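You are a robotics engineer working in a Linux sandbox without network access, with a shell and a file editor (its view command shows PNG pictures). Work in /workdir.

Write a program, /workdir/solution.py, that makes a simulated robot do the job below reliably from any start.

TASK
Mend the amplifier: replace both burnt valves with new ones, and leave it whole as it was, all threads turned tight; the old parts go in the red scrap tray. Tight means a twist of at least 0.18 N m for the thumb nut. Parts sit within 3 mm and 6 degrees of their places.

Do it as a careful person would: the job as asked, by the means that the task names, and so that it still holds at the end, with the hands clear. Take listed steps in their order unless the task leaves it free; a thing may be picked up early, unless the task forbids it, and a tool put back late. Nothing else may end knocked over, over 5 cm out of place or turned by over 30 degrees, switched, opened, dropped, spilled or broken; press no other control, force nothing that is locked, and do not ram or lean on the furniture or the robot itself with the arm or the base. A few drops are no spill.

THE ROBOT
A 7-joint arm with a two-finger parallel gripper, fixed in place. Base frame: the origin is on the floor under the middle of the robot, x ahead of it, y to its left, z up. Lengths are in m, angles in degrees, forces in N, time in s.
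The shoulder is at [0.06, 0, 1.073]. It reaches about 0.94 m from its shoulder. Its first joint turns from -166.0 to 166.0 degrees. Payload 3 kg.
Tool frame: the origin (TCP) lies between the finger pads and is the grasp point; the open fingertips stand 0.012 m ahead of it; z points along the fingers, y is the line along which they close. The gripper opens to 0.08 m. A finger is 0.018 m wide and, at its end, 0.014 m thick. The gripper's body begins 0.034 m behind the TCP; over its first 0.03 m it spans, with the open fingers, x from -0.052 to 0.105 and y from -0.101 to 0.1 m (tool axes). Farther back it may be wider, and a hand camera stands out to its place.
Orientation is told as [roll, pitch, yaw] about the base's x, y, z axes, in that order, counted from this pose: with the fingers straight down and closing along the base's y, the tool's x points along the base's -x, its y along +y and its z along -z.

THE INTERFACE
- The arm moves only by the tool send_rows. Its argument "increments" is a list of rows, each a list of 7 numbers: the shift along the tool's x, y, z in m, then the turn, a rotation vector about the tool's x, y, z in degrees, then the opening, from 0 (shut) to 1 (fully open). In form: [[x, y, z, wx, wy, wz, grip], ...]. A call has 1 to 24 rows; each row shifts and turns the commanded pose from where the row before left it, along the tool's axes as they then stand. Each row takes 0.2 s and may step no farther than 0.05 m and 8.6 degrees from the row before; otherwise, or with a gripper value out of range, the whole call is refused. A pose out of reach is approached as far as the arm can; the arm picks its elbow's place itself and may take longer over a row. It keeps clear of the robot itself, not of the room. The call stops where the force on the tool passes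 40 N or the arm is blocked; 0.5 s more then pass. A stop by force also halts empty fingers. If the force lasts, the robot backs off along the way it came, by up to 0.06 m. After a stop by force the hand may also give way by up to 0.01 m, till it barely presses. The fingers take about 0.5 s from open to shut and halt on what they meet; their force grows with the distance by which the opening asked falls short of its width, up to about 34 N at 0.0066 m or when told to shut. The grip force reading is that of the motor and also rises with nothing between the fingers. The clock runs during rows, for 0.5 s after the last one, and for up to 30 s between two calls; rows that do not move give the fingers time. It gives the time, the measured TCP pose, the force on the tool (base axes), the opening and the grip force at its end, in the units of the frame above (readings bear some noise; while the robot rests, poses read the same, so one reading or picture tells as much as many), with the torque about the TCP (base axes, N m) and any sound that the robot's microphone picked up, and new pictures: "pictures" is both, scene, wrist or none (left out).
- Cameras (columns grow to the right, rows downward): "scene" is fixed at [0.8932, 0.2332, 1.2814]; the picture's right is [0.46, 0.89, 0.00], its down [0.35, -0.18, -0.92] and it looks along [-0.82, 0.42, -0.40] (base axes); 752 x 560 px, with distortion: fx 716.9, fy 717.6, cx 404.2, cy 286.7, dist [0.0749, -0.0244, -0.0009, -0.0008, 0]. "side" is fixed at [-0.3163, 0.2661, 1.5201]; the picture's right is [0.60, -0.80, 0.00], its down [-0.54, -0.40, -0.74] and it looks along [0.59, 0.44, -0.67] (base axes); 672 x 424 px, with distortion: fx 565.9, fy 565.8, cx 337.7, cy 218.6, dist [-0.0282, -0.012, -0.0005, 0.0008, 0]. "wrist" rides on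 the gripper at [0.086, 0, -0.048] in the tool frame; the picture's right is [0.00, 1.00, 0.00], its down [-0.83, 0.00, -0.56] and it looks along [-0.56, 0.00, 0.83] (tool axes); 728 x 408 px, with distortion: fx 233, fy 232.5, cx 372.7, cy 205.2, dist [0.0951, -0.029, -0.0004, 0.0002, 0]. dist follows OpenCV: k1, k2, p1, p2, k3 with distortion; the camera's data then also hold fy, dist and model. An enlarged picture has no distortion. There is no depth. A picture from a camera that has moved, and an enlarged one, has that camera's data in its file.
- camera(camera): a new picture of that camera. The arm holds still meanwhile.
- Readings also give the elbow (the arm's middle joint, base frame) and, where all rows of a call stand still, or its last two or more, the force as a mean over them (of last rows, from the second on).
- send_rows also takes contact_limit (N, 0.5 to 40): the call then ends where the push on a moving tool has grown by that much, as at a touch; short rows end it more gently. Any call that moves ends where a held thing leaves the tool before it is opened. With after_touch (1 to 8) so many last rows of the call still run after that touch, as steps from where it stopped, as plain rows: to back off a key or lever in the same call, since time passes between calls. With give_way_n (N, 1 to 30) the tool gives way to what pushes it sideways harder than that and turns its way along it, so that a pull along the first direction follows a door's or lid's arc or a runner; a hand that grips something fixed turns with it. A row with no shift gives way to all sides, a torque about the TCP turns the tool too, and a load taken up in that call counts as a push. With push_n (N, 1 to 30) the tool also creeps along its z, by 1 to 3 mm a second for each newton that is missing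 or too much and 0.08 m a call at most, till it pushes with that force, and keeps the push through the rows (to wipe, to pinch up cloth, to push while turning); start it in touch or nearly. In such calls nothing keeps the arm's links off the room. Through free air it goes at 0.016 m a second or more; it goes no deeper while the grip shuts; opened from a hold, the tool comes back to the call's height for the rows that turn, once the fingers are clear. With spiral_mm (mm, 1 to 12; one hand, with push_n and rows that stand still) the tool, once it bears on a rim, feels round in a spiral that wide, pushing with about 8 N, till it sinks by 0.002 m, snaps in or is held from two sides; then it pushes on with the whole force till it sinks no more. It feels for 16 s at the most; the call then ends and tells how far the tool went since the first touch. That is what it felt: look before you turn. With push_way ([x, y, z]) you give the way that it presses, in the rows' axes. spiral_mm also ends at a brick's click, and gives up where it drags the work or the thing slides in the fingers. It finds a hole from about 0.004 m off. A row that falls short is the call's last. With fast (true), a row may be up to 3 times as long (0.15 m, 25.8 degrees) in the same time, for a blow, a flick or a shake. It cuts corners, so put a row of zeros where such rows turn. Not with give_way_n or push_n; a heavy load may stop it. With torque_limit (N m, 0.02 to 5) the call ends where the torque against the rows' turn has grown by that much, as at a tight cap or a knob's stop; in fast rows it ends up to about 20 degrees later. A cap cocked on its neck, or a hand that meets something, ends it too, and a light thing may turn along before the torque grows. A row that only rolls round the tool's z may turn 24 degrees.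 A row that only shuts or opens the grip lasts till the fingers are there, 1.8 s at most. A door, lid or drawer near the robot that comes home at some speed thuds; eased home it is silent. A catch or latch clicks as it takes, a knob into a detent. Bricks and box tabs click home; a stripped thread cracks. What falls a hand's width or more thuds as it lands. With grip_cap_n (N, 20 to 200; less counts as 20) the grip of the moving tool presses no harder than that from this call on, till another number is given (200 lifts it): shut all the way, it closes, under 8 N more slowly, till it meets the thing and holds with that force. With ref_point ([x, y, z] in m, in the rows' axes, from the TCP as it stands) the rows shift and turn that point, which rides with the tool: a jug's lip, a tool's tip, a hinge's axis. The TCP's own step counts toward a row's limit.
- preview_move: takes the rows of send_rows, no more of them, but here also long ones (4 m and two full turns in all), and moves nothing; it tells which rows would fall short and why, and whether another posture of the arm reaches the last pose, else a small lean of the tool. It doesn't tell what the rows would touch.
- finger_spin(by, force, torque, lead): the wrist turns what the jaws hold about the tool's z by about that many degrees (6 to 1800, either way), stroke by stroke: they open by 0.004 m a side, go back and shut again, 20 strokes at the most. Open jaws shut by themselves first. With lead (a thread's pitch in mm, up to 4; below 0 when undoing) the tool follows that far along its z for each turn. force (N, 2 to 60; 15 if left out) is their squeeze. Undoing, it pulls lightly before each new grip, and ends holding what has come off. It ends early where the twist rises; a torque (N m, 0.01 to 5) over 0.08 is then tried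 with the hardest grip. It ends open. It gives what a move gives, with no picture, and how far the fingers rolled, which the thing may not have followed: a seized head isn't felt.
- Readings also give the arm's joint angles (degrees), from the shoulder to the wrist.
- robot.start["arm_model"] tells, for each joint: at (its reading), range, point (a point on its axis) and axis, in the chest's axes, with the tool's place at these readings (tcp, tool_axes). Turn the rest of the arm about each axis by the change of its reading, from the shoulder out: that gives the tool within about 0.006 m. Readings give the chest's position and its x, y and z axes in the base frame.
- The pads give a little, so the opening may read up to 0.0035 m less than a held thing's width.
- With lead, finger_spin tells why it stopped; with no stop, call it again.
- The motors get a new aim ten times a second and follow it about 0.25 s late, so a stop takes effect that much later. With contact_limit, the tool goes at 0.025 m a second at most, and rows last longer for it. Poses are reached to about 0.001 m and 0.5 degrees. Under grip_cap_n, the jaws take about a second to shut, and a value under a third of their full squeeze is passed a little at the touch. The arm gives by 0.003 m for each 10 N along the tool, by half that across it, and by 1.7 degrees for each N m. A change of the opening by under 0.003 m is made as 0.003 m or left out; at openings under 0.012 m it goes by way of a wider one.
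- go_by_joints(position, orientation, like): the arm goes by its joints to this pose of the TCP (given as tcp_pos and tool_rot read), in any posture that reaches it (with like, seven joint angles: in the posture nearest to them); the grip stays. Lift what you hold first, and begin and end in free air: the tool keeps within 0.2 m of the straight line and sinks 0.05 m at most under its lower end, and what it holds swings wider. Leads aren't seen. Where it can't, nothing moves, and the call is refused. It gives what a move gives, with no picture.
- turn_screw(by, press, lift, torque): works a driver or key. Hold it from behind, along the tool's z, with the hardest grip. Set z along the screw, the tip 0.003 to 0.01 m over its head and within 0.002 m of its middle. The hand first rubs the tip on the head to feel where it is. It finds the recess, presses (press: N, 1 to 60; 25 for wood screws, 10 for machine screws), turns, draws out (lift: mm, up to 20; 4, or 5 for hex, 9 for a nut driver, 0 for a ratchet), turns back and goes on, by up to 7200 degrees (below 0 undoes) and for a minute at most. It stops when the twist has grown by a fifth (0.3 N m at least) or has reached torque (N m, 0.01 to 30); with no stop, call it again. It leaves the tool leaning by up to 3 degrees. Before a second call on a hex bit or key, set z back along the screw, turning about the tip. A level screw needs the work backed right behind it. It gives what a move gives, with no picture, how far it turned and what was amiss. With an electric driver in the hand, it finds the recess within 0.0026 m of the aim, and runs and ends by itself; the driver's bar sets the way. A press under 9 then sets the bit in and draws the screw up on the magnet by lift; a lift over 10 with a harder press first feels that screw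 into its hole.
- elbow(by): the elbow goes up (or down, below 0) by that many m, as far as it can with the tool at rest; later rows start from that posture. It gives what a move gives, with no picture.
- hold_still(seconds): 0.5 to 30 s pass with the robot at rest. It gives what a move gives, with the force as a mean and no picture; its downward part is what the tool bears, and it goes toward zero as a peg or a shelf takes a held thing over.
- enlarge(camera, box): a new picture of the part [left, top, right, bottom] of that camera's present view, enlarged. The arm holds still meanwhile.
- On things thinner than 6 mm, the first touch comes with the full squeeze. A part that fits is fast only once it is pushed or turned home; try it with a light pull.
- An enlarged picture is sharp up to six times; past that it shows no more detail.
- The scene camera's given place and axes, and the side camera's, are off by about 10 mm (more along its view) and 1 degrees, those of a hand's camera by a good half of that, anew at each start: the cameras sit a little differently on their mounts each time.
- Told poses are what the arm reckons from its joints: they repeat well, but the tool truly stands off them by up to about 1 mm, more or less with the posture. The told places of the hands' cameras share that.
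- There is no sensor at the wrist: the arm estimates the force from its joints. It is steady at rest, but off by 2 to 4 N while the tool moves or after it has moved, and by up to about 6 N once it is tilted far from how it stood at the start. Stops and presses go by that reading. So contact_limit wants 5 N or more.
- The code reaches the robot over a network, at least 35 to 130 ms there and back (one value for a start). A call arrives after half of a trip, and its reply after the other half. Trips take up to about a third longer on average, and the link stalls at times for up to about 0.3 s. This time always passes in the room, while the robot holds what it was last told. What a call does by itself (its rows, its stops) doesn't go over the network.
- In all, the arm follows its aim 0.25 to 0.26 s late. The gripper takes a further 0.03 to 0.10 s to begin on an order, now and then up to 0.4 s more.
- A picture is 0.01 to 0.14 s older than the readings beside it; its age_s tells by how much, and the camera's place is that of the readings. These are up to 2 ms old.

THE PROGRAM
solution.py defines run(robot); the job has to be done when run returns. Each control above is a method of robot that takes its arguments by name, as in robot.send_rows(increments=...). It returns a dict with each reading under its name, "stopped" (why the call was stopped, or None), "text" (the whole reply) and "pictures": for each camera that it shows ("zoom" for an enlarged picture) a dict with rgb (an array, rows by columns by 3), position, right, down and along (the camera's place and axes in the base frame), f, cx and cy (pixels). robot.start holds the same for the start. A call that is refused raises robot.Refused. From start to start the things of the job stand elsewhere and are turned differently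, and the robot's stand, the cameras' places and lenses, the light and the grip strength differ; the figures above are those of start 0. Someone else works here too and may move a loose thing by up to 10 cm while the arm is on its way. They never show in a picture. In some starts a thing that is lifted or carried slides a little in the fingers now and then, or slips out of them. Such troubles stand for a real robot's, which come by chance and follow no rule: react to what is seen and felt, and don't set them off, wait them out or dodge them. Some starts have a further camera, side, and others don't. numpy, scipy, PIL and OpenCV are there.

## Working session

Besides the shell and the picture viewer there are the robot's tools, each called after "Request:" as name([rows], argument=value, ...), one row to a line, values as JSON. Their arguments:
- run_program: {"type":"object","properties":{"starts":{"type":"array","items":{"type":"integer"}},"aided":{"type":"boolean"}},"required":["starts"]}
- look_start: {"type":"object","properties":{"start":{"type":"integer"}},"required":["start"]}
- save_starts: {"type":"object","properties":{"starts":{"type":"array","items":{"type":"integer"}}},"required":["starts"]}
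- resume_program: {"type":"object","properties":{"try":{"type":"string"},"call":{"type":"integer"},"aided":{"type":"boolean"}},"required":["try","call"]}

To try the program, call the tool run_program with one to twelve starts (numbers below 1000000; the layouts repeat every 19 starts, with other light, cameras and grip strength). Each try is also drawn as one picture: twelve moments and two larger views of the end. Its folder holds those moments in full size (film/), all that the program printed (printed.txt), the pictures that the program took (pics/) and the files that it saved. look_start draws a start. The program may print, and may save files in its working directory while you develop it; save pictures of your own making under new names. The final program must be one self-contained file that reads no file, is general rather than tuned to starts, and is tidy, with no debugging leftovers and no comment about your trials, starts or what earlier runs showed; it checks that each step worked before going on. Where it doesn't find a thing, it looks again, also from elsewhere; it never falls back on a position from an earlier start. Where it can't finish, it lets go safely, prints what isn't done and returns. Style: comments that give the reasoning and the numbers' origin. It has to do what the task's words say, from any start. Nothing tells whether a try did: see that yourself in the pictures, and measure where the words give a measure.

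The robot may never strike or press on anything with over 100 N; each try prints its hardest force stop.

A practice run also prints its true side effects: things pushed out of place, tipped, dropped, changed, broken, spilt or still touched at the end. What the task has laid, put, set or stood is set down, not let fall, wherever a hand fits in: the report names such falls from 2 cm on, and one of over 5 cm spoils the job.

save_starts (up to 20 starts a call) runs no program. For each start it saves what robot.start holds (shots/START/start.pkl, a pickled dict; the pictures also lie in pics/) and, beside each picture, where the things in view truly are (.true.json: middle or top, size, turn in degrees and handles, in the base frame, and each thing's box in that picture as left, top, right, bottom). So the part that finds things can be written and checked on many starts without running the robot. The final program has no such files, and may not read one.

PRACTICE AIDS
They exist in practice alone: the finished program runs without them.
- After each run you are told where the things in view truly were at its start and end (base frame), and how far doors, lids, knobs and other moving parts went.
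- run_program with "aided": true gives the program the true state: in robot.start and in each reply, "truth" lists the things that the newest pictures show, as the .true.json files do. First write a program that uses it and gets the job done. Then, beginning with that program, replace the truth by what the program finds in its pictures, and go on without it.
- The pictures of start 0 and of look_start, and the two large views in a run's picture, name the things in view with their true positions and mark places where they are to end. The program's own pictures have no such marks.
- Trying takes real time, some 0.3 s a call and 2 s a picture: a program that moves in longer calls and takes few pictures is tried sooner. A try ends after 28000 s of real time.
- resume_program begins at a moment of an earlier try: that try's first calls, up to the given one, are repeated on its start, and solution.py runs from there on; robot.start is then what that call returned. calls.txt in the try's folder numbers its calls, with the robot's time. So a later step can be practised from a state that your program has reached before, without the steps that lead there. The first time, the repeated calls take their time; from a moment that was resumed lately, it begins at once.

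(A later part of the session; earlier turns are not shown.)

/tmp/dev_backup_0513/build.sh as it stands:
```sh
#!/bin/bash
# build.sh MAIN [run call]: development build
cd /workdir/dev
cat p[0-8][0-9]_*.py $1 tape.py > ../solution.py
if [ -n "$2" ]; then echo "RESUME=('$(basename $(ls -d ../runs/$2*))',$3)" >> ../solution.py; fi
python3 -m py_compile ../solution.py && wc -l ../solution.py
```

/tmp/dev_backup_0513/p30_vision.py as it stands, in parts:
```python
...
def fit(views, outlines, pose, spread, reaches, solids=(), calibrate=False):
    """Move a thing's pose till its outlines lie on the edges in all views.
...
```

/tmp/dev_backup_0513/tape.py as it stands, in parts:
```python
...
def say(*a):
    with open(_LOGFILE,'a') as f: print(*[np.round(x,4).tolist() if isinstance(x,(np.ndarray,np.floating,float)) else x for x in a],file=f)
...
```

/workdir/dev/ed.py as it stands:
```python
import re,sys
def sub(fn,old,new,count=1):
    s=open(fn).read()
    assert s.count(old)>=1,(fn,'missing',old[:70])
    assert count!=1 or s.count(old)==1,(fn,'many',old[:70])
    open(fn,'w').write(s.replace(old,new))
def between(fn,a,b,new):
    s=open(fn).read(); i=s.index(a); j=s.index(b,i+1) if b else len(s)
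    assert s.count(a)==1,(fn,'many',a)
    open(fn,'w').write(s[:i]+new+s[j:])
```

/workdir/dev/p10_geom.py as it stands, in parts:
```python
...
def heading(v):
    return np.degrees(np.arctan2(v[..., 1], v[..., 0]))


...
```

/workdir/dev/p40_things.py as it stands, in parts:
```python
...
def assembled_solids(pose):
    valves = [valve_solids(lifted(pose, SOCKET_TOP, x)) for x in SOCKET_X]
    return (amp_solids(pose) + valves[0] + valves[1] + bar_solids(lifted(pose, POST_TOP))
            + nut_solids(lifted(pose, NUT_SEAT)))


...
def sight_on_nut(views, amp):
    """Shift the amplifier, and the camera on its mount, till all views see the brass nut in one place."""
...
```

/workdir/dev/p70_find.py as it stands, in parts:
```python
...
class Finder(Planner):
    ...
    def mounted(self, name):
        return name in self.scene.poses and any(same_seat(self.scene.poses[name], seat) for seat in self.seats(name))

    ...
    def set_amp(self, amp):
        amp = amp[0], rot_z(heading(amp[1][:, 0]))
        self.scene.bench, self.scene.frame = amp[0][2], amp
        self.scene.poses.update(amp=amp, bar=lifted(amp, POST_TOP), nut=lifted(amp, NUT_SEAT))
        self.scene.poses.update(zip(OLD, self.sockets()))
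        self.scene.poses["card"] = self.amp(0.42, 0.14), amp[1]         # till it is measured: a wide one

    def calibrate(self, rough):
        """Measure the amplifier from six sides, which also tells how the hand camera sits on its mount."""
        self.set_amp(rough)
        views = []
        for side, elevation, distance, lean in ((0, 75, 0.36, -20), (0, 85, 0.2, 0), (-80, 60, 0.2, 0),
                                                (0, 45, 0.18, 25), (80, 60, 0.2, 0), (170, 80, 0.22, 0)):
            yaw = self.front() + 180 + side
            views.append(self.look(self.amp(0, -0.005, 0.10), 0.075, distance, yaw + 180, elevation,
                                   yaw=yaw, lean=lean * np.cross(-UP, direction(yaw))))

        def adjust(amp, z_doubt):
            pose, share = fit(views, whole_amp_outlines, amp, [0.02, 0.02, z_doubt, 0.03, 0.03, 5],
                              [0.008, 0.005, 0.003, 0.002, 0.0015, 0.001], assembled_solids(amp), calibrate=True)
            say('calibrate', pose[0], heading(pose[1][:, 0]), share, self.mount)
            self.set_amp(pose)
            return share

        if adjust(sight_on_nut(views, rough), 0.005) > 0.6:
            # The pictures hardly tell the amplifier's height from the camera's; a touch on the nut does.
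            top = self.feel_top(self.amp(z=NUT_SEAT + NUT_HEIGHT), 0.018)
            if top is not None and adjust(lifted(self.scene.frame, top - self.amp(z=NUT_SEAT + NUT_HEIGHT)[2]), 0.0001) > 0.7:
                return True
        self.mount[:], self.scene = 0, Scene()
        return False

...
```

```bash
cd /workdir/dev; cat > /tmp/e.py <<'E'
from ed import *
between('p70_find.py','        def adjust(amp, z_doubt):','            # The pictures hardly tell','''        def adjust(amp, z_doubt):
            """Fit the outlines; nine tenths of them find their edge when the fit has settled."""
            for _ in range(3):
                pose, share = fit(views, whole_amp_outlines, amp, [0.02, 0.02, z_doubt, 0.03, 0.03, 5],
                                  [0.008, 0.005, 0.003, 0.002, 0.0015, 0.001], assembled_solids(amp), calibrate=True)
                say('calibrate', pose[0], heading(pose[1][:, 0]), share, self.mount)
                self.set_amp(pose)
                if share > 0.8:
                    break
                amp = self.scene.frame
            return share > 0.7

        if adjust(sight_on_nut(views, rough), 0.005):
''')
sub('p70_find.py','NUT_HEIGHT)[2]), 0.0001) > 0.7:','NUT_HEIGHT)[2]), 0.0001):')
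E
PYTHONPATH=. python3 /tmp/e.py; cat p50_motion.py p60_plan.py
```

```text
# ---------------------------------------------------------------------------------------------
# Getting about: a model of the bench that every move and every viewpoint is checked against.
# ---------------------------------------------------------------------------------------------

AMPLE = 0.03        # a gap so wide that more is of no use
HOVER = 0.045       # the hand comes and goes straight up, by more than the loose things' height
TOUCH = 6.0         # N; the force reading is off by up to 4 N while the arm moves


class Scene:
    """Where things are. A thing's name is its kind, with a number if there are several."""

    def __init__(self):
        self.bench = BENCH_GUESS
        self.poses = {}
        self.frame = ORIGIN     # where the amplifier first stood
        self.edge = -np.inf     # of the bench's front, along that frame's y
        self.clutter = []       # solids for whatever else stands on the bench
        self.ignored = []       # things that are thought away, to see whether they are in the way

    def solids(self, *without):
        solids = [lambda points: points[..., 2] - self.bench] if "bench" not in without else []
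        for name, pose in self.poses.items():
            if name not in (*without, *self.ignored):
                solids += SOLIDS[kind(name)](pose)
        return solids + (self.clutter if "clutter" not in without else [])


class Mover(Arm):
    def __init__(self, robot):
        self.scene = Scene()
        self.mount = np.zeros(6)
        self.held = None        # name of the thing in the hand
        self.in_hand = None     # and its pose in the tool frame
        self.failed = []        # tool poses at which something went wrong
        self.bumps = 0
        super().__init__(robot)
        self.camera = WRIST_CAMERA, self.R.T @ View(robot.start["pictures"]["wrist"]).told[1]

    def gaps(self, p, R, points, solids):
        """For each of many tool poses, the least distance of the tool's points from the solids."""
        middle = (points.min(0) + points.max(0)) / 2
        radius = np.linalg.norm(points - middle, axis=1).max()
        gaps = np.full(len(p), AMPLE)
        for solid in solids:
            near = (solid(p + R @ middle) < radius + AMPLE) & (gaps > -AMPLE / 3)
            if near.any():
                there = solid(p[near, None] + points @ R[near].transpose(0, 2, 1))
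                gaps[near] = np.minimum(gaps[near], there.min(1))
        return gaps

    def link_gaps(self, q, solids):
        joints = self.kin.forward(q)[2]
        links = np.concatenate([np.linspace(joints[:, 3], joints[:, 5], 8, axis=1),
                                np.linspace(joints[:, 5], joints[:, 6], 3, axis=1)], 1)
        return nearest(solids, links).min(1) - LINK_RADIUS

    def body_gaps(self, p, R, solids, twist=None):
        """The same for the hand's body and the arm's links, and which of the poses are within reach."""
        q, reached = self.kin.solve(p, R, twist)
        return np.minimum(self.link_gaps(q, solids), self.gaps(p, R, HAND_BODY, solids)), reached

    def tips(self):
        """Points of the fingers and of what they hold."""
        points = finger_points(self.opening if self.held else max(self.opening, self.asked_opening)).reshape(-1, 3)
        return np.vstack([points, place(self.in_hand, SKINS[kind(self.held)])]) if self.held else points

    def clearances(self, p, R, twist=None):
        solids = self.scene.solids()
        gaps, reached = self.body_gaps(p, R, solids, twist)
        return np.minimum(gaps, self.gaps(p, R, self.tips(), solids)), reached

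    def at_ease(self, station):
        """The nearest station that points straight down at 0.47 to 0.62 m, where no joint is near a stop."""
        out = (station[:3] - self.kin.shoulder) * [1, 1, 0]
        p = station[:3] - out + unit(out) * np.clip(np.linalg.norm(out), 0.47, 0.62)
        return np.array([*p, 0, 0, 0, np.clip(station[6], *self.kin.easiest_twist(p) + [-140, 140])])

    def over(self, station, height):
        return np.array([*station[:2], max(station[2], self.scene.bench + height), *station[3:]])

    def goal_station(self, p, R):
        return self.station(p, R, self.kin.solve(p, R)[0][0])

    def route(self, goal, worst=8.0):
        """The stations of a free way to a goal, or None. Low ways come first: a fall from them is short."""
        start = self.here()
        ways = [[goal]]
        for detour in (False, True):
            for height in (0.06, 0.09, 0.13, 0.18, 0.23, 0.28, 0.34):
                rise, fall = self.over(start, height), self.over(goal, height)
                ways.append([rise, *map(self.at_ease, (rise, fall) if detour else ()), fall, goal])
        best = None
        for way in ways:
            p, R, twist = self.path(way, 0.012, 6.0)
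            gaps, reached = self.clearances(p, R, twist)
            # The arm cuts corners, so 15 mm are kept, and 10 more for a load that may have slid;
            # except near ends that are closer by design.
            ends = np.minimum(*(gaps[k] + 0.1 * np.linalg.norm(p - p[k], axis=1) for k in (0, -1)))
            lacking = np.max(np.minimum(0.025 if self.held else 0.015, ends - 0.002) - gaps)
            # A pose that is barely in reach counts like a lacking millimetre, once the start is left.
            flaws = 1000 * max(0.0, lacking) + np.sum(~reached[np.argmax(reached):])
            if flaws < worst and gaps.min() > min(gaps[0], gaps[-1], 0.004) - 0.002:
                best, worst = way, flaws
            if worst == 0:
                break
        return best

    def travel(self, p, R, way=None):
        goal = self.goal_station(p, R)
        for attempt in range(3):
            self.raise_elbow()
            way = way or self.route(goal, worst=np.inf)
            if way is None:
                raise NoRoom("there is no free way for the arm")
            stopped, way = self.go(way, 0.025 if self.held else 0.04), None
            if stopped is None:
                return self.raise_elbow()
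            if stopped != "out of reach":
                self.failed.append((p, R))
                self.bumps += 1
                if self.bumps > 3:
                    raise GiveUp("the arm keeps bumping into things that it does not know of")
                raise Mishap(self.closest(), "the arm bumped into something there")
            say('SHORT', attempt, self.p - p, self.q)
            if attempt == 1:
                self.regroup(goal)
        self.failed.append((p, R))
        raise NoRoom("the arm does not reach that far")

    def regroup(self, goal):
        """Get out of a wound-up posture, by the joints and above the card, the tallest thing here."""
        self.go([self.over(self.here(), 0.36)], 0.025)
        p, R, twist = (column[-1] for column in self.path([self.at_ease(self.over(goal, 0.36))], 1.0))
        angles = Rotation.from_matrix(R @ FINGERS_DOWN).as_euler("xyz", degrees=True)
        try:
            self.note(self.robot.go_by_joints(position=p.tolist(), orientation=angles.tolist(),
                                              like=self.kin.solve(p, R, twist)[0][0].tolist()))
        except self.robot.Refused:
            self.go([self.at_ease(self.here())], 0.025)

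    def closest(self):
        """The name of the thing nearest to the hand and its load."""
        points = place((self.p, self.R), np.vstack([self.tips(), HAND_BODY]))
        return min(self.scene.poses, key=lambda name: nearest(SOLIDS[kind(name)](self.scene.poses[name]), points).min())

    def raise_elbow(self):
        """The arm lets its elbow sag over time, which brings the forearm down to the things."""
        q, reached = self.kin.solve(self.p, self.R, self.here()[6])
        sag = self.kin.forward(q)[2][0, 3, 2] - self.kin.forward(self.q[None])[2][0, 3, 2]
        if reached[0] and abs(self.q[2] - q[0, 2]) > 15 and sag > 0.02:
            self.note(self.robot.elbow(by=float(sag)))

    def lower(self, p, R, beyond=0.0):
        """Go straight down to a pose, feeling for a touch. Returns how far above it the hand ended.

        A stop takes 0.25 s; at 2.5 mm a row, the push then peaks at about 10 N over the touch.
        A jerk of the arm can pass for a touch, but not twice at one height.
        """
        last = np.inf
        for _ in range(4):
            stations = [self.station([*p[:2], z], R, self.q) for z in (self.p[2], p[2] - beyond)]
            stopped = self.go(stations, 0.0025, contact_limit=TOUCH)
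            say('lower', 1000 * (self.p - p))
            if "was asked" not in (stopped or "") or self.p[2] < p[2] + 0.0035 or abs(self.p[2] - last) < 0.0015:
                break
            last = self.p[2]
            self.rise(0.006)
        return self.p[2] - p[2]

    def rise(self, by=HOVER):
        self.move(self.p + by * UP, step=0.012)

    def feel_top(self, point, doubt):
        """The height of a flat top near this point, by the shut fingertips; None if they meet none."""
        self.asked_opening = 0.0
        p, R = point + FINGERTIP * UP, down(self.kin.easiest_twist(point) - 45)
        self.travel(p + (doubt + 0.005) * UP, R)
        lowest = doubt + 0.005
        height = self.lower(p - lowest * UP, R) - lowest
        self.rise()
        return point[2] + height if height > -doubt else None

    def picture(self, target=None, radius=0.0):
        """The hand camera's view; with a target, enlarged to that radius round it."""
        if target is None:
            view = View(self.robot.camera(camera="wrist")["pictures"]["wrist"], self.mount)
        else:
            lens = self.lens_at(self.p, self.R)
            pixels = lens.project(target + radius * np.vstack([np.eye(3), -np.eye(3)]) @ lens.pose()[1].T)
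            size = np.array(lens.rgb.shape[1::-1])
            half = size / 2 * np.clip((np.ptp(pixels, axis=0) / size).max(), 1 / 6, 1)   # sharp up to 6 times
            centre = np.clip((pixels.min(0) + pixels.max(0)) / 2, half, size - half)
            reply = self.robot.enlarge(camera="wrist", box=[int(v) for v in (*(centre - half), *(centre + half))])
            view = View(reply["pictures"]["zoom"], self.mount)
        # The picture's own told place is a millimetre off the TCP's; hand and eye have to agree.
        view.told = place((self.p, self.R), WRIST_CAMERA), view.told[1]
        return view.without(place((self.p, self.R), finger_points(self.opening)), 0.002)

    def held_pose(self):
        return chain((self.p, self.R), self.in_hand)

    def lens_at(self, p, R):
        """The hand camera as it would stand at a tool pose."""
        view = View(self.robot.start["pictures"]["wrist"], self.mount)
        view.told = chain((p, R), self.camera)
        return view

    def viewpoint(self, target, radius, distance, azimuth, elevation, yaw=None, lean=(0.0, 0.0, 0.0)):
        """A pose that shows the target from about that side and the way there, or None.

        All figures are wishes; reach, obstacles and the picture's borders overrule them.
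        """
        wish = direction(azimuth, elevation)
        ways = unit([wish + [x, y, 0] for x in np.arange(-3, 4) * 0.2 for y in np.arange(-3, 4) * 0.2])
        eyes = np.concatenate([target + ways * distance * k for k in (1.0, 1.25, 1.6)])
        eye_cost = np.concatenate([angle_between(ways, wish) / 10 + k for k in (0, 1.5, 4)])
        solids = self.scene.solids()
        sight = np.linspace(target + radius * unit(eyes - target), eyes, 25, axis=1)
        eye_cost[nearest(solids, sight).min(1) < 0] += 20
        outward = np.cross(-UP, unit((target - self.kin.shoulder) * [1, 1, 0]))
        leans = [(np.add(lean, k * outward), abs(k) / 12) for k in (0, 15, 30, 45, -15)]
        yaws = np.arange(0, 360, 15.0)
        easiest = self.kin.easiest_twist(target)
        wished_yaw = self.here()[6] if yaw is None else wrap(yaw, easiest)
        yaw_cost = np.abs(wrap(yaws, easiest) - wished_yaw) / (90 if yaw is None else 15)
        R = np.array([from_rotvec(w) @ down(a) for w, _ in leans for a in yaws])
        cost = eye_cost[:, None] + np.concatenate([yaw_cost + c for _, c in leans])
        seen = np.einsum("ei,rij->erj", target - eyes, R @ self.camera[1])
        # The target belongs between the picture's top and the fingers, 40 and 22 degrees off its middle.
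        spread = np.degrees(np.arctan(radius / np.linalg.norm(target - eyes, axis=1)))[:, None]
        row, column = (np.degrees(np.arctan2(seen[..., k], seen[..., 2])) for k in (1, 0))
        lowest = -12 if self.held else 22
        cost += (np.maximum(0, spread - 40 - row) + np.maximum(0, row + spread - lowest)) / 2 + (column / 25) ** 2
        order = np.argsort(cost, axis=None)[:1500]
        for batch in np.split(order, 30):
            e, r = np.unravel_index(batch, cost.shape)
            p = eyes[e] - R[r] @ self.camera[0]
            gaps, reached = self.clearances(p, R[r])
            for k in np.flatnonzero(reached & (gaps > 0.02) & (self.tried(p, R[r]) < 0.5))[:3]:
                way = self.route(self.goal_station(p[k], R[r[k]]))
                if way:
                    return p[k], R[r[k]], way
        return None

    def tried(self, p, R):
        """For each pose, how often something went wrong at one that takes up about the same room."""
        count = np.zeros(len(p))
        for q, turned in self.failed:
            closing = 90 - np.abs(90 - angle_between(R[..., 1], turned[:, 1]))
            count += np.exp(-(np.linalg.norm(p - q, axis=1) / 0.03) ** 2 - (closing / 25) ** 2
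                            - (angle_between(R[..., 2], turned[:, 2]) / 25) ** 2)
        return count

    def look(self, target, radius, distance=0.2, azimuth=0.0, elevation=90.0, **wishes):
        for _ in range(3):
            found = self.viewpoint(target, radius, distance, azimuth, elevation, **wishes)
            if found is None:
                self.regroup(self.here())
                continue
            with contextlib.suppress(NoRoom):
                self.travel(*found)
                return self.picture(target, radius)
        raise GiveUp("no place to look from is within reach")


# ---------------------------------------------------------------------------------------------
# Choosing a grasp: it has to have room and be within reach both where a thing is and where it goes.
# ---------------------------------------------------------------------------------------------

# pose: the tool in the thing's frame, closing along its y; gap: each open finger's distance from it.
Grasp = namedtuple("Grasp", "pose width gap cost")
# start and goal are the thing's poses; cost is the sum of all that is not ideal about them.
Plan = namedtuple("Plan", "name grasp start goal cost")

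FINGER_ROOM = 0.0015    # what is left of the pictures' and the arm's errors, 1 mm each
BODY_ROOM = 0.005       # the hand's body is known less well


def grasp_at(point, width, pitch=0.0, flip=0, rise=0.0, gap=0.005, cost=0.0):
    """A grasp that comes down the thing's z, or leans toward its x by pitch; rise makes it shallow."""
    R = rot_y(-pitch) @ down(flip)
    return Grasp((np.array(point) - rise * R[:, 2], R), width, gap, cost)


def side_grasps():
    """Across a lying valve's glass or base. The pads reach at least 4 mm past its middle."""
    return [grasp_at([0, 0, along], 2 * radius, pitch, flip, rise, gap, a + b + c + abs(pitch - 70) / 30)
            for along, radius, a in ((0.040, GLASS_RADIUS, 0), (0.032, GLASS_RADIUS, 0.2), (0.049, GLASS_RADIUS, 0.3),
                                     (0.055, GLASS_RADIUS, 1.5), (0.010, BASE_RADIUS, 1))
            for rise, b in ((-0.001, 0), (0.002, 0.3), (0.005, 1), (0.008, 2.5))
            for gap, c in ((0.005, 0), (0.0025, 1.5))
            for pitch in range(40, 141, 10) for flip in (0, 180)]


def end_grasps():
    """From a lying valve's dome to the rim of its base, for one that has no room at its sides.

    End to end it is 86 mm, more than the jaws open, but 18 to 25 degrees askew it is 74 mm. With
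    the pads' middle 19.5 mm off its origin, both touch 4 mm inside their edge and miss the pins.
    """
    grasps = []
    for skew in (18, 25):
        for side in (-120, -90, -60, 60, 90, 120):      # where the rim is touched; 0 is on top
            outward, _, closing = (rot_z(180 + side) @ rot_y(-skew)).T
            low = -BASE_RADIUS * np.sin(np.radians(skew))
            high = DOME_CENTRE * closing[2] + GLASS_RADIUS
            along = unit([1, 0, 0] - closing[0] * closing)
            for y in (closing, -closing):
                R = np.column_stack([np.cross(y, along), y, along])
                corner = np.abs(outward @ R).sum() - 1      # a pad set corner first juts out farther
                p = (0.0198 + 0.006 * corner) * outward + (low + high) / 2 * closing
                grasps += [Grasp((p - rise * along, R), high - low, (FULL_OPENING - high + low) / 2, 5 * corner + cost)
                           for rise, cost in ((0.0, 4.0), (0.003, 4.3), (0.006, 5.5)) if rise < 0.005 or abs(side) > 60]
    return grasps


def top_grasps(pitches):
    """Over a standing valve's dome. The deeper it is held, the farther it can slide without falling."""
    return [grasp_at([0, 0, z], 2 * GLASS_RADIUS, pitch, flip, gap=0.0055, cost=cost)
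            for pitch in pitches for z, cost in ((0.044, 0), (0.050, 1), (0.057, 3)) for flip in (0, 180)]


def holder_grasps():
    return [grasp_at([x, 0, z], 2 * HOLDER_HALF[1], pitch, flip, 0.0, gap, 30 * abs(x) + abs(pitch) / 15 + a + b)
            for x in np.arange(-5, 6) * 0.011 for pitch in (-30, -15, 0, 15, 30) for flip in (0, 180)
            for z, a in ((0.019, 0), (0.024, 1)) for gap, b in ((0.006, 0), (0.003, 1.5))]


def bar_grasps():
    """Across its width. The first two come straight down on its middle, 2 mm short of its underside."""
    return [grasp_at([x, 0, 0.004], 2 * BAR_HALF[1], pitch, flip, 0.0098 + 0.00012 * abs(pitch), gap,
                     80 * abs(x) + abs(pitch) / 10 + cost)
            for x in (0, -0.016, 0.016, -0.032, 0.032, -0.046, 0.046) for pitch in (0, -15, 15, -30, 30, -45, 45)
            for gap, cost in ((0.008, 0), (0.003, 2)) for flip in (0, 180)]


def nut_grasps():
    """Across its head, from any side. The first comes straight down, 3 mm short of its underside."""
    return [grasp_at([0, 0, 0.010], 2 * NUT_RADIUS, pitch, flip, rise, gap, pitch / 30 + a + b)
            for pitch in range(0, 181, 10) for rise, a in ((0.0048, 0), (0.007, 0.5), (0.009, 2))
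            for gap, b in ((0.009, 0), (0.003, 2)) for flip in (0, 180)]


def spun(pose, angles, cost=0.0):
    """A round thing's pose, turned about its own axis, as (pose, cost) pairs; cost is per degree."""
    return [((pose[0], pose[1] @ rot_z(angle)), cost * abs(angle)) for angle in angles]


def cheapest(plans):
    return min((plan for plan in plans if plan), key=lambda plan: plan.cost, default=None)


def resting(sort, point, R):
    """The pose in which a thing rests on the level of point, with its middle over that point."""
    skin = SKINS[sort] @ R.T
    middle = (skin.min(0) + skin.max(0)) / 2
    return point - [middle[0], middle[1], skin[:, 2].min()], R


class Planner(Mover):
    caution = 1.0           # the share of these two rooms that is insisted on

    def rate(self, name, pairs):
        """The cost of each (thing's pose, grasp) pair; infinite where there is no room or no reach."""
        p, R = (np.array(column) for column in zip(*[chain(pose, grasp.pose) for pose, grasp in pairs]))
        opening = np.array([grasp.width + 2 * grasp.gap for _, grasp in pairs])
        solids = self.scene.solids(name)
        # The hand feels its way down, so its fingertips need no room over the bench itself.
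        beside = self.scene.solids(name, "bench") + [lambda points: points[..., 2] - self.scene.bench + FINGER_ROOM]
        fingers, body = np.zeros(len(p)), np.full(len(p), -np.inf)
        for value in np.unique(opening):
            these = opening == value
            fingers[these] = self.gaps(p[these], R[these], finger_points(value).reshape(-1, 3), beside)
        left = fingers > self.caution * FINGER_ROOM
        if left.any():
            body[left] = self.gaps(p[left], R[left], HAND_BODY, solids)
        for height in (0.0, HOVER):
            left = body > self.caution * BODY_ROOM
            if left.any():
                gaps, reached = self.body_gaps(p[left] + height * UP, R[left], solids)
                body[left] = np.where(reached, np.minimum(body[left], gaps), -np.inf)
        lean = angle_between(R[:, :, 2], -UP)
        # finger_spin and every later turn are better off with the wrist away from its end stops.
        twist = wrap(lean_and_twist(R)[1] - self.kin.easiest_twist(p))
        cost = (3 * ramp(fingers, 0.005, FINGER_ROOM) ** 2 + 3 * ramp(body, 0.020, BODY_ROOM) ** 2
                + (lean / 60) ** 2 + (twist / 200) ** 2 + 6 * self.tried(p, R))
        return np.where(body > self.caution * BODY_ROOM, cost, np.inf)

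    def plan(self, name, grasps, starts, goals):
        """The best way to take a thing to one of its goals, or None. Starts and goals are (pose, cost)."""
        if not goals:
            return None
        first = self.rate(name, [(pose, grasp) for grasp in grasps for pose, _ in starts]).reshape(len(grasps), -1)
        first += np.add.outer([grasp.cost for grasp in grasps], [cost for _, cost in starts])
        goal_costs, order = np.array([cost for _, cost in goals]), np.argsort(first.min(1))
        best = None
        # The grasps that suit the start best are tried at the goals, some 200 pairs at a time.
        for batch in np.array_split(order, min(len(order), len(order) * len(goals) // 200 + 1))[:60]:
            if first[batch].min() + goal_costs.min() >= (best.cost if best else np.inf):
                break
            total = self.rate(name, [(pose, grasps[k]) for k in batch for pose, _ in goals]).reshape(len(batch), -1)
            total += np.add.outer(first[batch].min(1), goal_costs)
            if total.min() < (best.cost if best else np.inf):
                k, goal = np.unravel_index(total.argmin(), total.shape)
                best = Plan(name, grasps[batch[k]], starts[first[batch[k]].argmin()][0], goals[goal][0], total.min())
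        return best

    def free_places(self, name, turns, room, near, count, avoid=None):
        """(pose, cost) pairs for a thing on bare bench, with room round it, the nearest to a point first."""
        frame, sort = self.scene.frame, kind(name)
        points = plane(frame, (-0.36, 0.50), (-0.34, 0.16), 0.0, 0.015).reshape(-1, 3)
        distance = np.linalg.norm((points - self.kin.shoulder)[:, :2], axis=1)
        solids = self.scene.solids(name, "bench") + [lambda points: local(frame, points)[..., 1] - self.scene.edge]
        if avoid is not None:
            tree = spatial.cKDTree(avoid)
            solids.append(lambda points: tree.query(points)[0] - 0.006)
        # Between 0.33 and 0.76 m from the shoulder, the hand can point straight down at any yaw.
        points = points[(distance > 0.33) & (distance < 0.76) & (nearest(solids, points + 0.01 * UP) > room)]
        # Round things may roll when they are let go.
        brink = 10 * ramp(local(frame, points)[:, 1] - self.scene.edge, 0.07, 0.02) * (sort in ("new", "nut"))
        places = []
        for R, turn_cost in turns:
            p = points + resting(sort, np.zeros(3), R)[0]
            gaps = self.gaps(p, np.broadcast_to(R, (len(p), 3, 3)), SKINS[sort], solids)
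            cost = turn_cost + 10 * np.linalg.norm(points - near, axis=1) + 3 * ramp(gaps, AMPLE, room) + brink
            places += [((p[k], R), cost[k]) for k in np.argsort(cost) if gaps[k] > room][:max(3, count // len(turns))]
        return sorted(places, key=lambda pair: pair[1])[:count]
```

```bash
cd /workdir/dev; cat p80_handle.py; sed -n 1,215p p85_job.py
```

```text
# ---------------------------------------------------------------------------------------------
# Taking and putting.
# ---------------------------------------------------------------------------------------------

GRIP = 40.0             # N; above what the jaws have, but under a cap they shut gently
STILL = np.zeros(6)


class Handler(Finder):
    def __init__(self, robot):
        self.grasp = None       # the latest one
        self.doubted = {}       # the last known poses of things that have to be looked at again
        self.vetoed = None      # the thing that a picture from the hover has just failed to show
        self.snapped = False    # whether a snap was heard since the latest grip
        self.refusals = 0       # how often the held thing would not go where it should
        super().__init__(robot)

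    def note(self, reply):
        """Every reply is checked for a slip."""
        super().note(reply)
        self.snapped |= "snap" in reply["text"]
        name = self.held
        if name:
            gone = self.opening < 0.005 or "left the tool" in (reply["stopped"] or "")
            if gone or abs(self.opening - self.grasp.width) > 0.006:
                self.doubted[name] = self.held_pose()
                self.held, self.grasp = None if gone else name, self.grasp._replace(width=self.opening)
                raise Mishap(name, "it slipped out of the fingers" if gone else "it turned in the fingers")
        return reply

    def check_from_hover(self, name):
        """Things get moved. A view may also just be a poor one, so it can't object twice running."""
        if not self.confirm(name) and self.vetoed != name:
            self.vetoed = name
            raise Mishap(name, "it does not seem to be where it was")
        self.vetoed = None

    def fail(self, tool, name, message):
        """Give up this try; the next one will avoid this pose of the tool if it can."""
        self.failed.append(tool)
        self.refusals += 1
        raise Mishap(name, message)

    def grip(self, plan):
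        """Go to a thing, look at it once more from just above, and shut the jaws on it."""
        name, grasp = plan.name, plan.grasp
        tool = chain(plan.start, grasp.pose)
        say('PLAN', name, plan.cost, 1000 * grasp.pose[0], grasp.pose[1][:, 2], 1000 * grasp.width, 'goal', 1000 * local(self.scene.frame, middle(name, plan.goal)))
        self.grasp, self.asked_opening = grasp, grasp.width + 2 * grasp.gap
        self.travel(tool[0] + HOVER * UP, tool[1])
        before = self.scene.poses[name]
        self.check_from_hover(name)
        p, R = chain(self.scene.poses[name], chain(inverse(before), tool))
        if self.lower(p, R) > 0.0035:
            self.fail(tool, name, "a finger met something on its way down")
        self.set_opening(0.0, grip_cap_n=GRIP)
        # The pads give, so the opening reads up to 3.5 mm short.
        if not -0.004 < self.opening - grasp.width < 0.003:
            self.fail(tool, name, "the jaws did not shut to its width")
        self.hold(name)

    def hold(self, name):
        self.held, self.in_hand, self.snapped, self.refusals = name, inverse(self.grasp.pose), False, 0
        self.scene.poses.pop(name, None)

    def take(self, plan):
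        """Grip a thing and lift it. The bar comes off its stud and then straight out over the front."""
        off_stud = plan.name == "bar" and self.mounted("bar")
        self.grip(plan)
        self.rise(STUD_TOP - POST_TOP + 0.006 if off_stud else HOVER)
        if off_stud:
            self.step_out()

    def step_out(self):
        """From over the stud to over the bench; between the amplifier's parts the hand can't pick up."""
        self.move(self.p + 0.08 * direction(self.front()), step=0.02)

    def carry(self, goals):
        """Bring the held thing over the best of these goals, and return the tool's pose for it."""
        costs = self.rate(self.held, [(pose, self.grasp) for pose, _ in goals]) + [cost for _, cost in goals] if goals else []
        if not np.isfinite(costs).any():
            raise NoRoom(f"there is no room where {self.held} should go")
        p, R = chain(goals[np.argmin(costs)][0], self.grasp.pose)
        self.travel(p + HOVER * UP, R)
        self.picture(middle(self.held, self.held_pose()), 0.06)  #DEV
        return p, R

    def open_jaws(self):
        self.set_opening(self.grasp.width + 2 * self.grasp.gap)

    def release(self, tool):
        """Let go of the held thing, which should now rest as that pose of the tool has it."""
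        name, self.held = self.held, None
        self.scene.poses[name] = self.doubted[name] = chain(tool, self.in_hand)
        self.open_jaws()
        self.rise()

    def set_down(self, p, R):
        """Lower the held thing till it touches.

        If that is much too soon, something is in the way. If it is so at other places too, the thing
        has slid in the fingers, and the touch is the bench after all.
        """
        if self.lower(p, R, beyond=0.015) > 0.012 * (1 + self.refusals):
            self.fail((p, R), self.closest(), f"{self.held} met something on its way down")
        self.release((p, R))

    def feel_in(self, p, R, rim, spiral):
        """Lower a part into its place; if it lands on a rim, this high up, feel round for the way in.

        Returns how far above its place it ends.
        """
        if 0.6 * rim < self.lower(p, R, beyond=0.008) < rim + 0.005:
            self.send([STILL] * 3, push_n=8, push_way=(self.R.T @ -UP).tolist(), spiral_mm=spiral)
            say('spiral', 1000 * (self.p - p))
        return self.p[2] - p[2]

    def push_home(self):
        """Push harder in steps of about 4 N till the socket snaps, then ease off without pulling.

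        It snaps at about 22 N, and a few millimetres of pull would pop the valve out again.
        """
        stopped, pushed = None, 0.0
        while not (self.snapped or stopped) and self.force[2] < 32 and pushed < 0.034:
            stopped = self.shift(-0.002 * UP)
            pushed = 0.0 if stopped else pushed + 0.002     # a stop takes the push back by itself
        say('pushed', pushed, self.p, self.force, self.snapped)
        self.shift(max(0.0, pushed - 0.002) * UP)

    def back_off(self):
        """After a mishap: open the jaws unless they hold something properly, and get clear."""
        if not self.held and self.asked_opening < self.opening + 0.002:
            self.set_opening(self.opening + 0.01)
        if self.clearances(self.p[None], self.R[None])[0][0] < 0.02:
            self.rise()

    def let_go_here(self):
        """The last resort: set the held thing down on whatever is under it."""
        self.lower(np.append(self.p[:2], self.scene.bench + FINGERTIP), self.R)
        self.release((self.p, self.R))


# ---------------------------------------------------------------------------------------------
# Where each thing can be held, and where it can be put.
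# ---------------------------------------------------------------------------------------------

UPRIGHTING = grasp_at([0, 0, 0.049], 2 * GLASS_RADIUS, 70, 180, 0.005)      # the usual grasp for it


def laid(flat, cost):
    """A valve that came upright is laid with its base down and its dome raised by up to 30 degrees."""
    floor = place(flat, VALVE_SKIN)[:, 2].min()
    turns = [(flat[1] @ rot_y(-raised), raised / 8) for raised in (0, 15, 30)]
    return [((np.append(flat[0][:2], resting("old", floor * UP, R)[0][2]), R), cost + more) for R, more in turns]


class Porter(Handler):
    holder_home = None      # where the holder stood before it was moved aside

    def holds(self, name):
        """Pairs of grasps and of the poses that the thing may be taken to have."""
        pose = self.scene.poses[name]
        if name == "nut":
            return [(nut_grasps(), spun(pose, range(0, 360, 15)))]
        if name == "bar":
            return [(bar_grasps(), [(pose, 0)])]
        if name == "holder":
            # At the end of its reach the hand has to lean; the jaws then tip the light block a little.
            tipped = [(chain(pose, (0.018 * (UP - rot_x(a) @ UP), rot_x(a))), abs(a) / 3) for a in (0, -8, 8)]
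            return [(holder_grasps(), tipped)]
        if standing(pose):
            return [(top_grasps(range(-40, 41, 10)), spun(pose, range(0, 360, 15)))]
        # A lying valve is round, so the jaws may close a little off the level.
        return [(side_grasps(), spun(pose, range(-24, 25, 6), 0.1)), (end_grasps(), spun(pose, range(-48, 49, 8), 0.02))]

    def plan_move(self, name, goals):
        return cheapest([self.plan(name, grasps, starts, goals) for grasps, starts in self.holds(name)])

    def parking(self, name, avoid=None):
        """Places on the bare bench at which the hand has room; avoid are points to keep clear of."""
        yaws = self.front() + np.arange(0, 360, 30)
        if is_valve(name):
            # With its dome toward the robot, a valve is taken by a hand that leans away from it.
            turns = [(rot_z(yaw) @ rot_y(92), abs(wrap(yaw - self.front())) / 90) for yaw in yaws]
            places = self.free_places(name, turns, 0.012, self.on_bench(0.10, -0.13), 96, avoid)
            later = self.rate(name, [(pose, UPRIGHTING) for pose, _ in places]) if places else []
            return [pair for (pose, cost), more in zip(places, later) if np.isfinite(more) for pair in laid(pose, cost + more)]
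        if name == "holder":
            p, R = self.holder_home or self.scene.poses[name]
            turns = [(R @ rot_z(yaw), abs(yaw) / 30) for yaw in (0, -15, 15, 90)]
            places = [(pose, cost + self.uprighting_cost(pose)) for pose, cost in self.free_places(name, turns, 0.006, p, 80, avoid)]
            return [(pose, cost) for pose, cost in places if np.isfinite(cost)]
        if name == "bar":
            return self.free_places(name, [(rot_z(yaw), 0) for yaw in yaws], 0.012, self.on_bench(-0.14, -0.14), 60, avoid)
        # A hand that low leans 45 degrees at most. A nut that is let go up to 20 degrees short of
        # upright, or 15 short of its side, settles; so one that lies on its head takes two moves.
        turns = [(rot_z(yaw) @ rot_y(tilt), cost) for yaw in yaws for tilt, cost in ((0, 0), (10, 2), (20, 5), (90, 30), (105, 33))]
        return self.free_places(name, turns, 0.02, self.on_bench(-0.05, -0.115), 180, avoid)

    def uprighting_cost(self, holder):
        holes = [pose for x in HOLE_X for pose, _ in spun(lifted(holder, HOLDER_HEIGHT, x), range(0, 360, 30))]
        return self.rate("holder", [(hole, UPRIGHTING) for hole in holes]).min()

    def tray_places(self, name):
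        tray, places = self.scene.poses["tray"], []
        solids = self.scene.solids(name, "bench")
        for x, y in ((-0.04, 0), (0.04, 0), (0, -0.025), (0, 0.025), (-0.02, -0.02), (0.02, 0.02), (0, 0)):
            for yaw in range(0, 360, 45):
                flat = resting("old", place(tray, [x, y, TRAY_FLOOR]), tray[1] @ rot_z(yaw) @ LYING)
                room = nearest(solids, place(flat, VALVE_SKIN) + 0.012 * UP).min()
                places += laid(flat, 2 * (x == y == 0) - 50 * room) if room > 0.005 else []
        return places

    def hole_places(self):
        return [pair for hole in self.vacant(self.holes()) for pair in spun(hole, range(0, 360, 15))]

    def plan_stowing(self, name):
        goals = self.tray_places(name) if name in OLD else self.hole_places() if name in NEW else self.parking(name)
        return self.plan_move(name, goals)

    def stow(self, plan):
        self.take(plan)
        self.put_away()

    def put_away(self):
        """Get the held thing out of the hand: into the tray or the holder if it belongs there."""
        with contextlib.suppress(NoRoom):
            if self.held in OLD and self.refusals < 3:
                tool = self.carry(self.tray_places(self.held))
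                self.check_from_hover("tray")
                return self.set_down(*tool)
            if self.held in NEW and self.refusals < 3:
                return self.stand_in_holder(self.hole_places())
        with contextlib.suppress(NoRoom):
            if self.refusals < 5:
                return self.set_down(*self.carry(self.parking(self.held)))
        self.let_go_here()

    def stand_in_holder(self, goals):
        """The leaning hand hides the holder from its camera, so the touch has to tell that it is in."""
        tool = self.carry(goals)
        if abs(self.feel_in(*tool, SPIGOT_LENGTH, 8)) > 0.006:
            self.fail(tool, "holder", f"{self.held} does not go into it")
        self.release(tool)
        self.doubted["holder"] = self.scene.poses["holder"]     # feeling round may have dragged it

    def move_to(self, plan):
        if plan.name == "holder" and self.holder_home is None:
            self.holder_home = self.scene.poses["holder"]
        self.take(plan)
        self.set_down(*self.carry([(plan.goal, 0)]))

    def make_room(self, planner):
        """Move a loose thing away that keeps the planner from finding a plan. Tells whether it could."""
        loose = [name for name in ("bar", "nut", *NEW) if not self.mounted(name)]
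        loose += ["holder"] if len(self.vacant(self.holes())) == 2 else []
        for names in [[name] for name in loose] + [loose]:
            self.scene.ignored = names
            wanted = planner()
            self.scene.ignored = []
            names = [name for name in names if wanted and name != wanted.name]
            if names:
                hand = np.vstack([HAND_BODY, *finger_points(wanted.grasp.width + 2 * wanted.grasp.gap)])
                hand = np.vstack([place(wanted.grasp.pose, hand), SKINS[kind(wanted.name)]])
                hand = np.vstack([place(wanted.start, hand), place(wanted.goal, hand)])
                name = min(names, key=lambda name: nearest(SOLIDS[kind(name)](self.scene.poses[name]), hand).min())
                plan = self.plan_move(name, self.parking(name, avoid=hand))
                if plan:
                    self.move_to(plan)
                    return True
        return False


# ---------------------------------------------------------------------------------------------
# The job. Each step is chosen from how things stand, so it goes on from any mishap.
# ---------------------------------------------------------------------------------------------

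PITCH = 0.8             # mm, of the M5 stud
TIGHT = 0.30            # N m; well over the 0.18 asked for


def plugging_grasps():
    """From all sides of the mark; best with the hand camera, along the tool's x, over mark and arrow."""
    return [grasp._replace(pose=chain((np.zeros(3), rot_z(yaw)), grasp.pose),
                           cost=grasp.cost + angle_between(grasp.pose[1][:, 2], -UP) / 10 + 2 * ramp(abs(wrap(yaw - 180)), 45, 75))
            for grasp in top_grasps(range(-40, 41, 10))[::2] for yaw in range(0, 360, 15)]


class Job(Porter):
    def __init__(self, robot):
        super().__init__(robot)
        self.plugged = set()    # new valves that have snapped in
        self.cleared = set()    # new valves that were laid out in the open
        self.marked = set()     # standing ones whose pose tells where the mark is
        self.tight = False

    def take(self, plan):
        self.plugged.discard(plan.name)
        self.cleared.discard(plan.name)
        self.marked.discard(plan.name)
        super().take(plan)

    # The nut

    def spin(self, **arguments):
        """The jaws open between the strokes, so the nut does not count as held meanwhile."""
        self.held = None
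        reply = self.note(self.robot.finger_spin(force=20, **arguments))
        self.scene.poses["nut"] = self.held_pose()
        say('spin', 1000 * self.nut_height())
        return reply["stopped"] or ""

    def nut_height(self):
        return self.held_pose()[0][2] - self.amp(z=NUT_SEAT)[2]

    def plan_nut(self):
        """Straight down on the nut and on the stud, for the wrist has to turn it."""
        starts, goals = (spun(pose, range(0, 360, 15)) for pose in (self.scene.poses["nut"], *self.seats("nut")))
        return self.plan("nut", nut_grasps()[:1], starts, starts if self.mounted("nut") else goals)

    def take_nut_off(self, plan):
        self.grip(plan)
        p, stopped, turned = self.p, "", 0.0
        while not stopped and turned < 2 * THREAD:
            # Its light pulls let the hand creep up the nut, so it is put back by the turns made.
            self.move([*p[:2], p[2] + min(turned, THREAD)], self.R)
            stopped = self.spin(by=-1800, torque=1.0, lead=-PITCH)
            turned += max(180, abs(self.reply["fingers rolled"])) / 360 * PITCH / 1000
        if "come off" not in stopped:
            raise Mishap("nut", "it has not come off")
        self.hold("nut")
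        self.set_opening(0.0)
        self.rise(STUD_TOP - NUT_SEAT + 0.006 - self.nut_height())
        self.step_out()
        self.put_away()

    def put_nut_on(self, plan):
        self.take(plan)
        p, R = self.carry(spun(*self.seats("nut"), range(0, 360, 15)))
        self.check_from_hover("bar")
        if abs(self.feel_in(p + THREAD * UP, R, STUD_TOP - NUT_SEAT - THREAD, 4)) > 0.004:
            self.fail((p, R), "bar", "the nut does not go onto the stud")
        # The hand follows the lead even if the nut does not, so it ends 2.5 mm past the seat.
        tight = False
        while not tight and self.nut_height() > -0.0025:
            stopped = self.spin(by=min(1800, 360 * (1000 * self.nut_height() + 3) / PITCH), torque=TIGHT, lead=PITCH)
            if stopped and "twist" not in stopped:
                break
            tight = bool(stopped) and self.prove_tight()
        self.open_jaws()
        self.rise()
        self.scene.poses["nut"], = self.seats("nut")
        top = self.amp(z=NUT_SEAT + NUT_HEIGHT)
        felt = self.feel_top(top, 0.009) if tight else None
        say('top', felt and 1000 * (felt - top[2]))
```

```bash
cd /workdir/dev; sed -n 216,450p p85_job.py
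```

```text
        if felt is None or abs(felt - top[2]) > 0.002:
            raise Mishap("nut", "it has not come down tight on the bar")
        self.tight = True

    def prove_tight(self):
        """Turn the nut on with the full grip and read the twist, which has 0.06 N m of noise."""
        idle = np.mean([self.note(self.robot.hold_still(seconds=0.5))["torque"][2] for _ in range(3)])
        self.set_opening(0.0)
        twists = [0.0]
        while len(twists) < 14 and min(twists[-2:]) < TIGHT:
            self.send([[0, 0, 0, 0, 0, 3.0]])
            twists.append(self.reply["torque"][2] - idle)
        say('twists', idle, np.round(twists, 2))
        self.open_jaws()
        return min(twists[-2:]) >= TIGHT

    # The bar

    def bar_goals(self):
        """The way round that it was is preferred, though its ends look alike."""
        return spun(*self.seats("bar"), (0, 180), 0.1)

    def plan_bar(self):
        return self.plan("bar", bar_grasps()[:2], [(self.scene.poses["bar"], 0)], self.bar_goals())

    def put_bar_on(self, plan):
        self.take(plan)
        tool = self.carry(self.bar_goals())
        self.check_from_hover("amp")
        if abs(self.feel_in(*tool, STUD_TOP - POST_TOP, 4)) > 0.004:
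            self.fail(tool, "amp", "the bar does not go down onto its post")
        self.release(tool)

    def handy(self, name):
        """Whether the bar or the nut stands on the bench so that it can be taken and put on."""
        p, R = self.scene.poses[name]
        return R[2, 2] > 0.995 and p[2] < self.scene.bench + 0.002 and bool(self.plan_nut() if name == "nut" else self.plan_bar())

    # The new valves

    def plan_uprighting(self, names):
        """A lying valve goes into the holder; if the hand is cramped there, first out into the open."""
        upright = cheapest([self.plan_stowing(name) for name in names])
        if upright and upright.cost < 6:
            return upright
        clearing = cheapest([self.plan_move(name, self.parking(name)) for name in names if name not in self.cleared])
        return upright if upright and (clearing is None or upright.cost < clearing.cost + 4) else clearing

    def upright(self, plan):
        if standing(plan.goal):
            return self.stow(plan)
        self.move_to(plan)
        self.cleared.add(plan.name)

    def seek_mark(self, name):
        """If the mark faces a side from which nothing can be seen, a third of a turn brings it round."""
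        if self.locate_mark(name):
            return self.marked.add(name)
        plan = self.plan_move(name, spun(self.scene.poses[name], (-120, 120)))
        if plan is None:
            raise GiveUp("the white mark was not found")
        self.stand_anew(plan)

    def stand_anew(self, plan):
        self.take(plan)
        self.stand_in_holder([(plan.goal, 0)])

    def socket_goals(self, name):
        return [(socket, 0) for socket in self.vacant(self.sockets(), but=name)]

    def plan_plugging(self, name):
        return self.plan(name, plugging_grasps(), [(self.scene.poses[name], 0)], self.socket_goals(name))

    def plan_turning(self, name):
        """The hand that suits the socket may not suit the valve as it stands; it then stands it anew."""
        grasps = plugging_grasps()
        costs = np.min([self.rate(name, [(socket, grasp) for grasp in grasps]) for socket, _ in self.socket_goals(name)], 0)
        costs += [grasp.cost for grasp in grasps]
        best = np.argsort(costs)[:30]
        goals = [(pose, np.min(costs[best] + self.rate(name, [(pose, grasps[k]) for k in best])))
                 for hole in self.vacant(self.holes(), but=name) for pose, _ in spun(hole, range(0, 360, 30))]
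        return self.plan_move(name, [(pose, 2 * cost) for pose, cost in goals if np.isfinite(cost)])

    def plug_in(self, plan):
        name = plan.name
        self.take(plan)
        tool = self.carry(self.socket_goals(name))
        self.check_from_hover("amp")
        if self.feel_in(*tool, SPIGOT_LENGTH, 4) < 0.010:
            self.push_home()
        if not self.snapped:
            self.fail(tool, "amp", f"{name} does not snap into its socket")
        self.release(tool)
        del self.doubted[name]
        self.plugged.add(name)

    # What comes next

    def plan_holder_back(self):
        p, R = self.holder_home
        solids = self.scene.solids("holder", "bench")
        goals = [((p + [x, y, 0], R), 100 * np.hypot(x, y)) for x in (0, -0.012, 0.012) for y in (0, -0.012, 0.012)]
        return self.plan_move("holder", [goal for goal in goals if nearest(solids, place(goal[0], SKINS["holder"])).min() > 0.003])

    def holder_away(self):
        """Whether it was moved aside and is not yet back, to within half of what would be out of place."""
        home, now = self.holder_home, self.scene.poses["holder"]
        return bool(home and (np.linalg.norm(home[0] - now[0]) > 0.025 or angle_between(home[1][:, 0], now[1][:, 0]) > 15))

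    def steps(self):
        """What could be done next, the most pressing first, as pairs of a planner and a doer of its plan."""
        def stowing(names):
            return [(functools.partial(self.plan_stowing, name), self.stow) for name in names]

        poses = self.scene.poses
        loose = [name for name in ("nut", "bar", *OLD, *NEW) if not self.mounted(name)]
        litter = [name for name in loose if self.on_deck(middle(name, poses[name]))]
        fresh = [name for name in NEW if name not in self.plugged]
        lying = [name for name in fresh if not standing(poses[name])]
        steps = stowing(name for name in loose if name not in NEW and not (self.scrapped(name) if name in OLD else self.handy(name)))
        if set(litter) & set(NEW):
            steps.append((lambda: self.plan_uprighting(set(litter) & set(NEW)), self.upright))
        # Taking apart. A mounted part also comes off again if something lies under it.
        if "nut" not in loose:
            steps += [] if self.tight else [(self.plan_nut, self.take_nut_off)]
        elif fresh or litter:
            steps += stowing(["bar"] if "bar" not in loose else [name for name in OLD if name not in loose] + [*self.plugged] * bool(litter))
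        if steps:
            return steps
        # Putting together
        for name in fresh:
            if name in self.marked:
                return [(lambda: self.plan_plugging(name), self.plug_in), (lambda: self.plan_turning(name), self.stand_anew)]
            if name not in lying:
                return [(lambda: name, self.seek_mark)]
        if lying:
            steps = [(lambda: self.plan_uprighting(lying), self.upright)]
            if self.cleared:    # one lies in the open, so it is at the holder that the hand lacks room
                steps.append((lambda: self.plan_move("holder", self.parking("holder")), self.move_to))
            return steps
        if "bar" in loose:
            return [(self.plan_bar, self.put_bar_on)]
        if "nut" in loose:
            return [(self.plan_nut, self.put_nut_on)]
        return [(self.plan_holder_back, self.move_to)] if self.holder_away() else []

    def advance(self, steps):
        """Do the first step that there is room for, if need be with less to spare; else make room.

        A finger that grazes something only stops the hand, but after two failed tries, making room
        comes before that risk.
        """
        def do_step():
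            for planner, doer in steps:
                if plan := planner():
                    doer(plan)
                    return True
            return False

        def make_room():
            return any(self.make_room(planner) for planner, _ in steps)

        second, third = (0.3, do_step), (1.0, make_room)
        for self.caution, action in ((1.0, do_step), *((second, third) if len(self.failed) < 2 else (third, second)),
                                     (0.3, make_room)):
            if action():
                return
        raise GiveUp("the hand has no room for the next step")

    def look_again(self):
        """The things that others rest on or are found by come first."""
        for name in sorted(self.doubted, key=lambda name: name not in ("amp", "holder", "tray")):
            if name != self.held:
                self.find_again(name, self.doubted[name])
                del self.doubted[name]
                self.marked.discard(name)
                if not self.mounted(name):
                    self.plugged.discard(name)

    def mend(self):
        self.survey()
        # The job takes 10 to 14 steps; the rest is for mending mishaps.
        for _ in range(50):
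            try:
                self.caution = 1.0
                self.look_again()
                if self.held:
                    self.put_away()
                elif steps := self.steps():
                    self.advance(steps)
                else:
                    self.check_tray(OLD)
                    if not self.steps():
                        return
            except (Mishap, NoRoom) as trouble:
                print(trouble)
                say('MISHAP', trouble)
                if isinstance(trouble, Mishap) and trouble.name in self.scene.poses:
                    self.doubted[trouble.name] = self.scene.poses[trouble.name]
                with contextlib.suppress(Mishap):
                    self.back_off()
        raise GiveUp("too many steps went wrong")

    def left_undone(self):
        if "amp" not in self.scene.poses:
            return ["the whole job"]
        return ([f"{name} is not in the tray" for name in OLD if not self.scrapped(name)]
                + [f"{name} is not plugged in" for name in NEW if name not in self.plugged]
                + ["the bar is not on"] * (not self.mounted("bar")) + ["the nut is not known to be tight"] * (not self.mounted("nut"))
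                + ["the holder is not back in its place"] * ("holder" in self.scene.poses and self.holder_away()))


def run(robot):
    job = Job(robot)
    try:
        job.mend()
        print("The amplifier is mended.")
        say('DONE')
    except (GiveUp, NoRoom, Mishap, robot.Refused) as trouble:
        print(f"Giving up: {trouble}.")
        say('GIVEUP', trouble, _tb.format_exc()[-900:])
        with contextlib.suppress(GiveUp, NoRoom, Mishap, robot.Refused):
            if job.held:
                job.put_away()
        with contextlib.suppress(Mishap, robot.Refused):
            job.let_go_here() if job.held else job.back_off()
        print("Not done: " + "; ".join(job.left_undone()))
```

```bash
cd /workdir/dev; python3 - <<'E'
from ed import *
sub('p85_job.py','["the nut is not known to be tight"] * (not self.mounted("nut"))','["the nut is not back on tight"] * (not self.tight)')
E
./build.sh drop.py
```

```text
2380 ../solution.py
```

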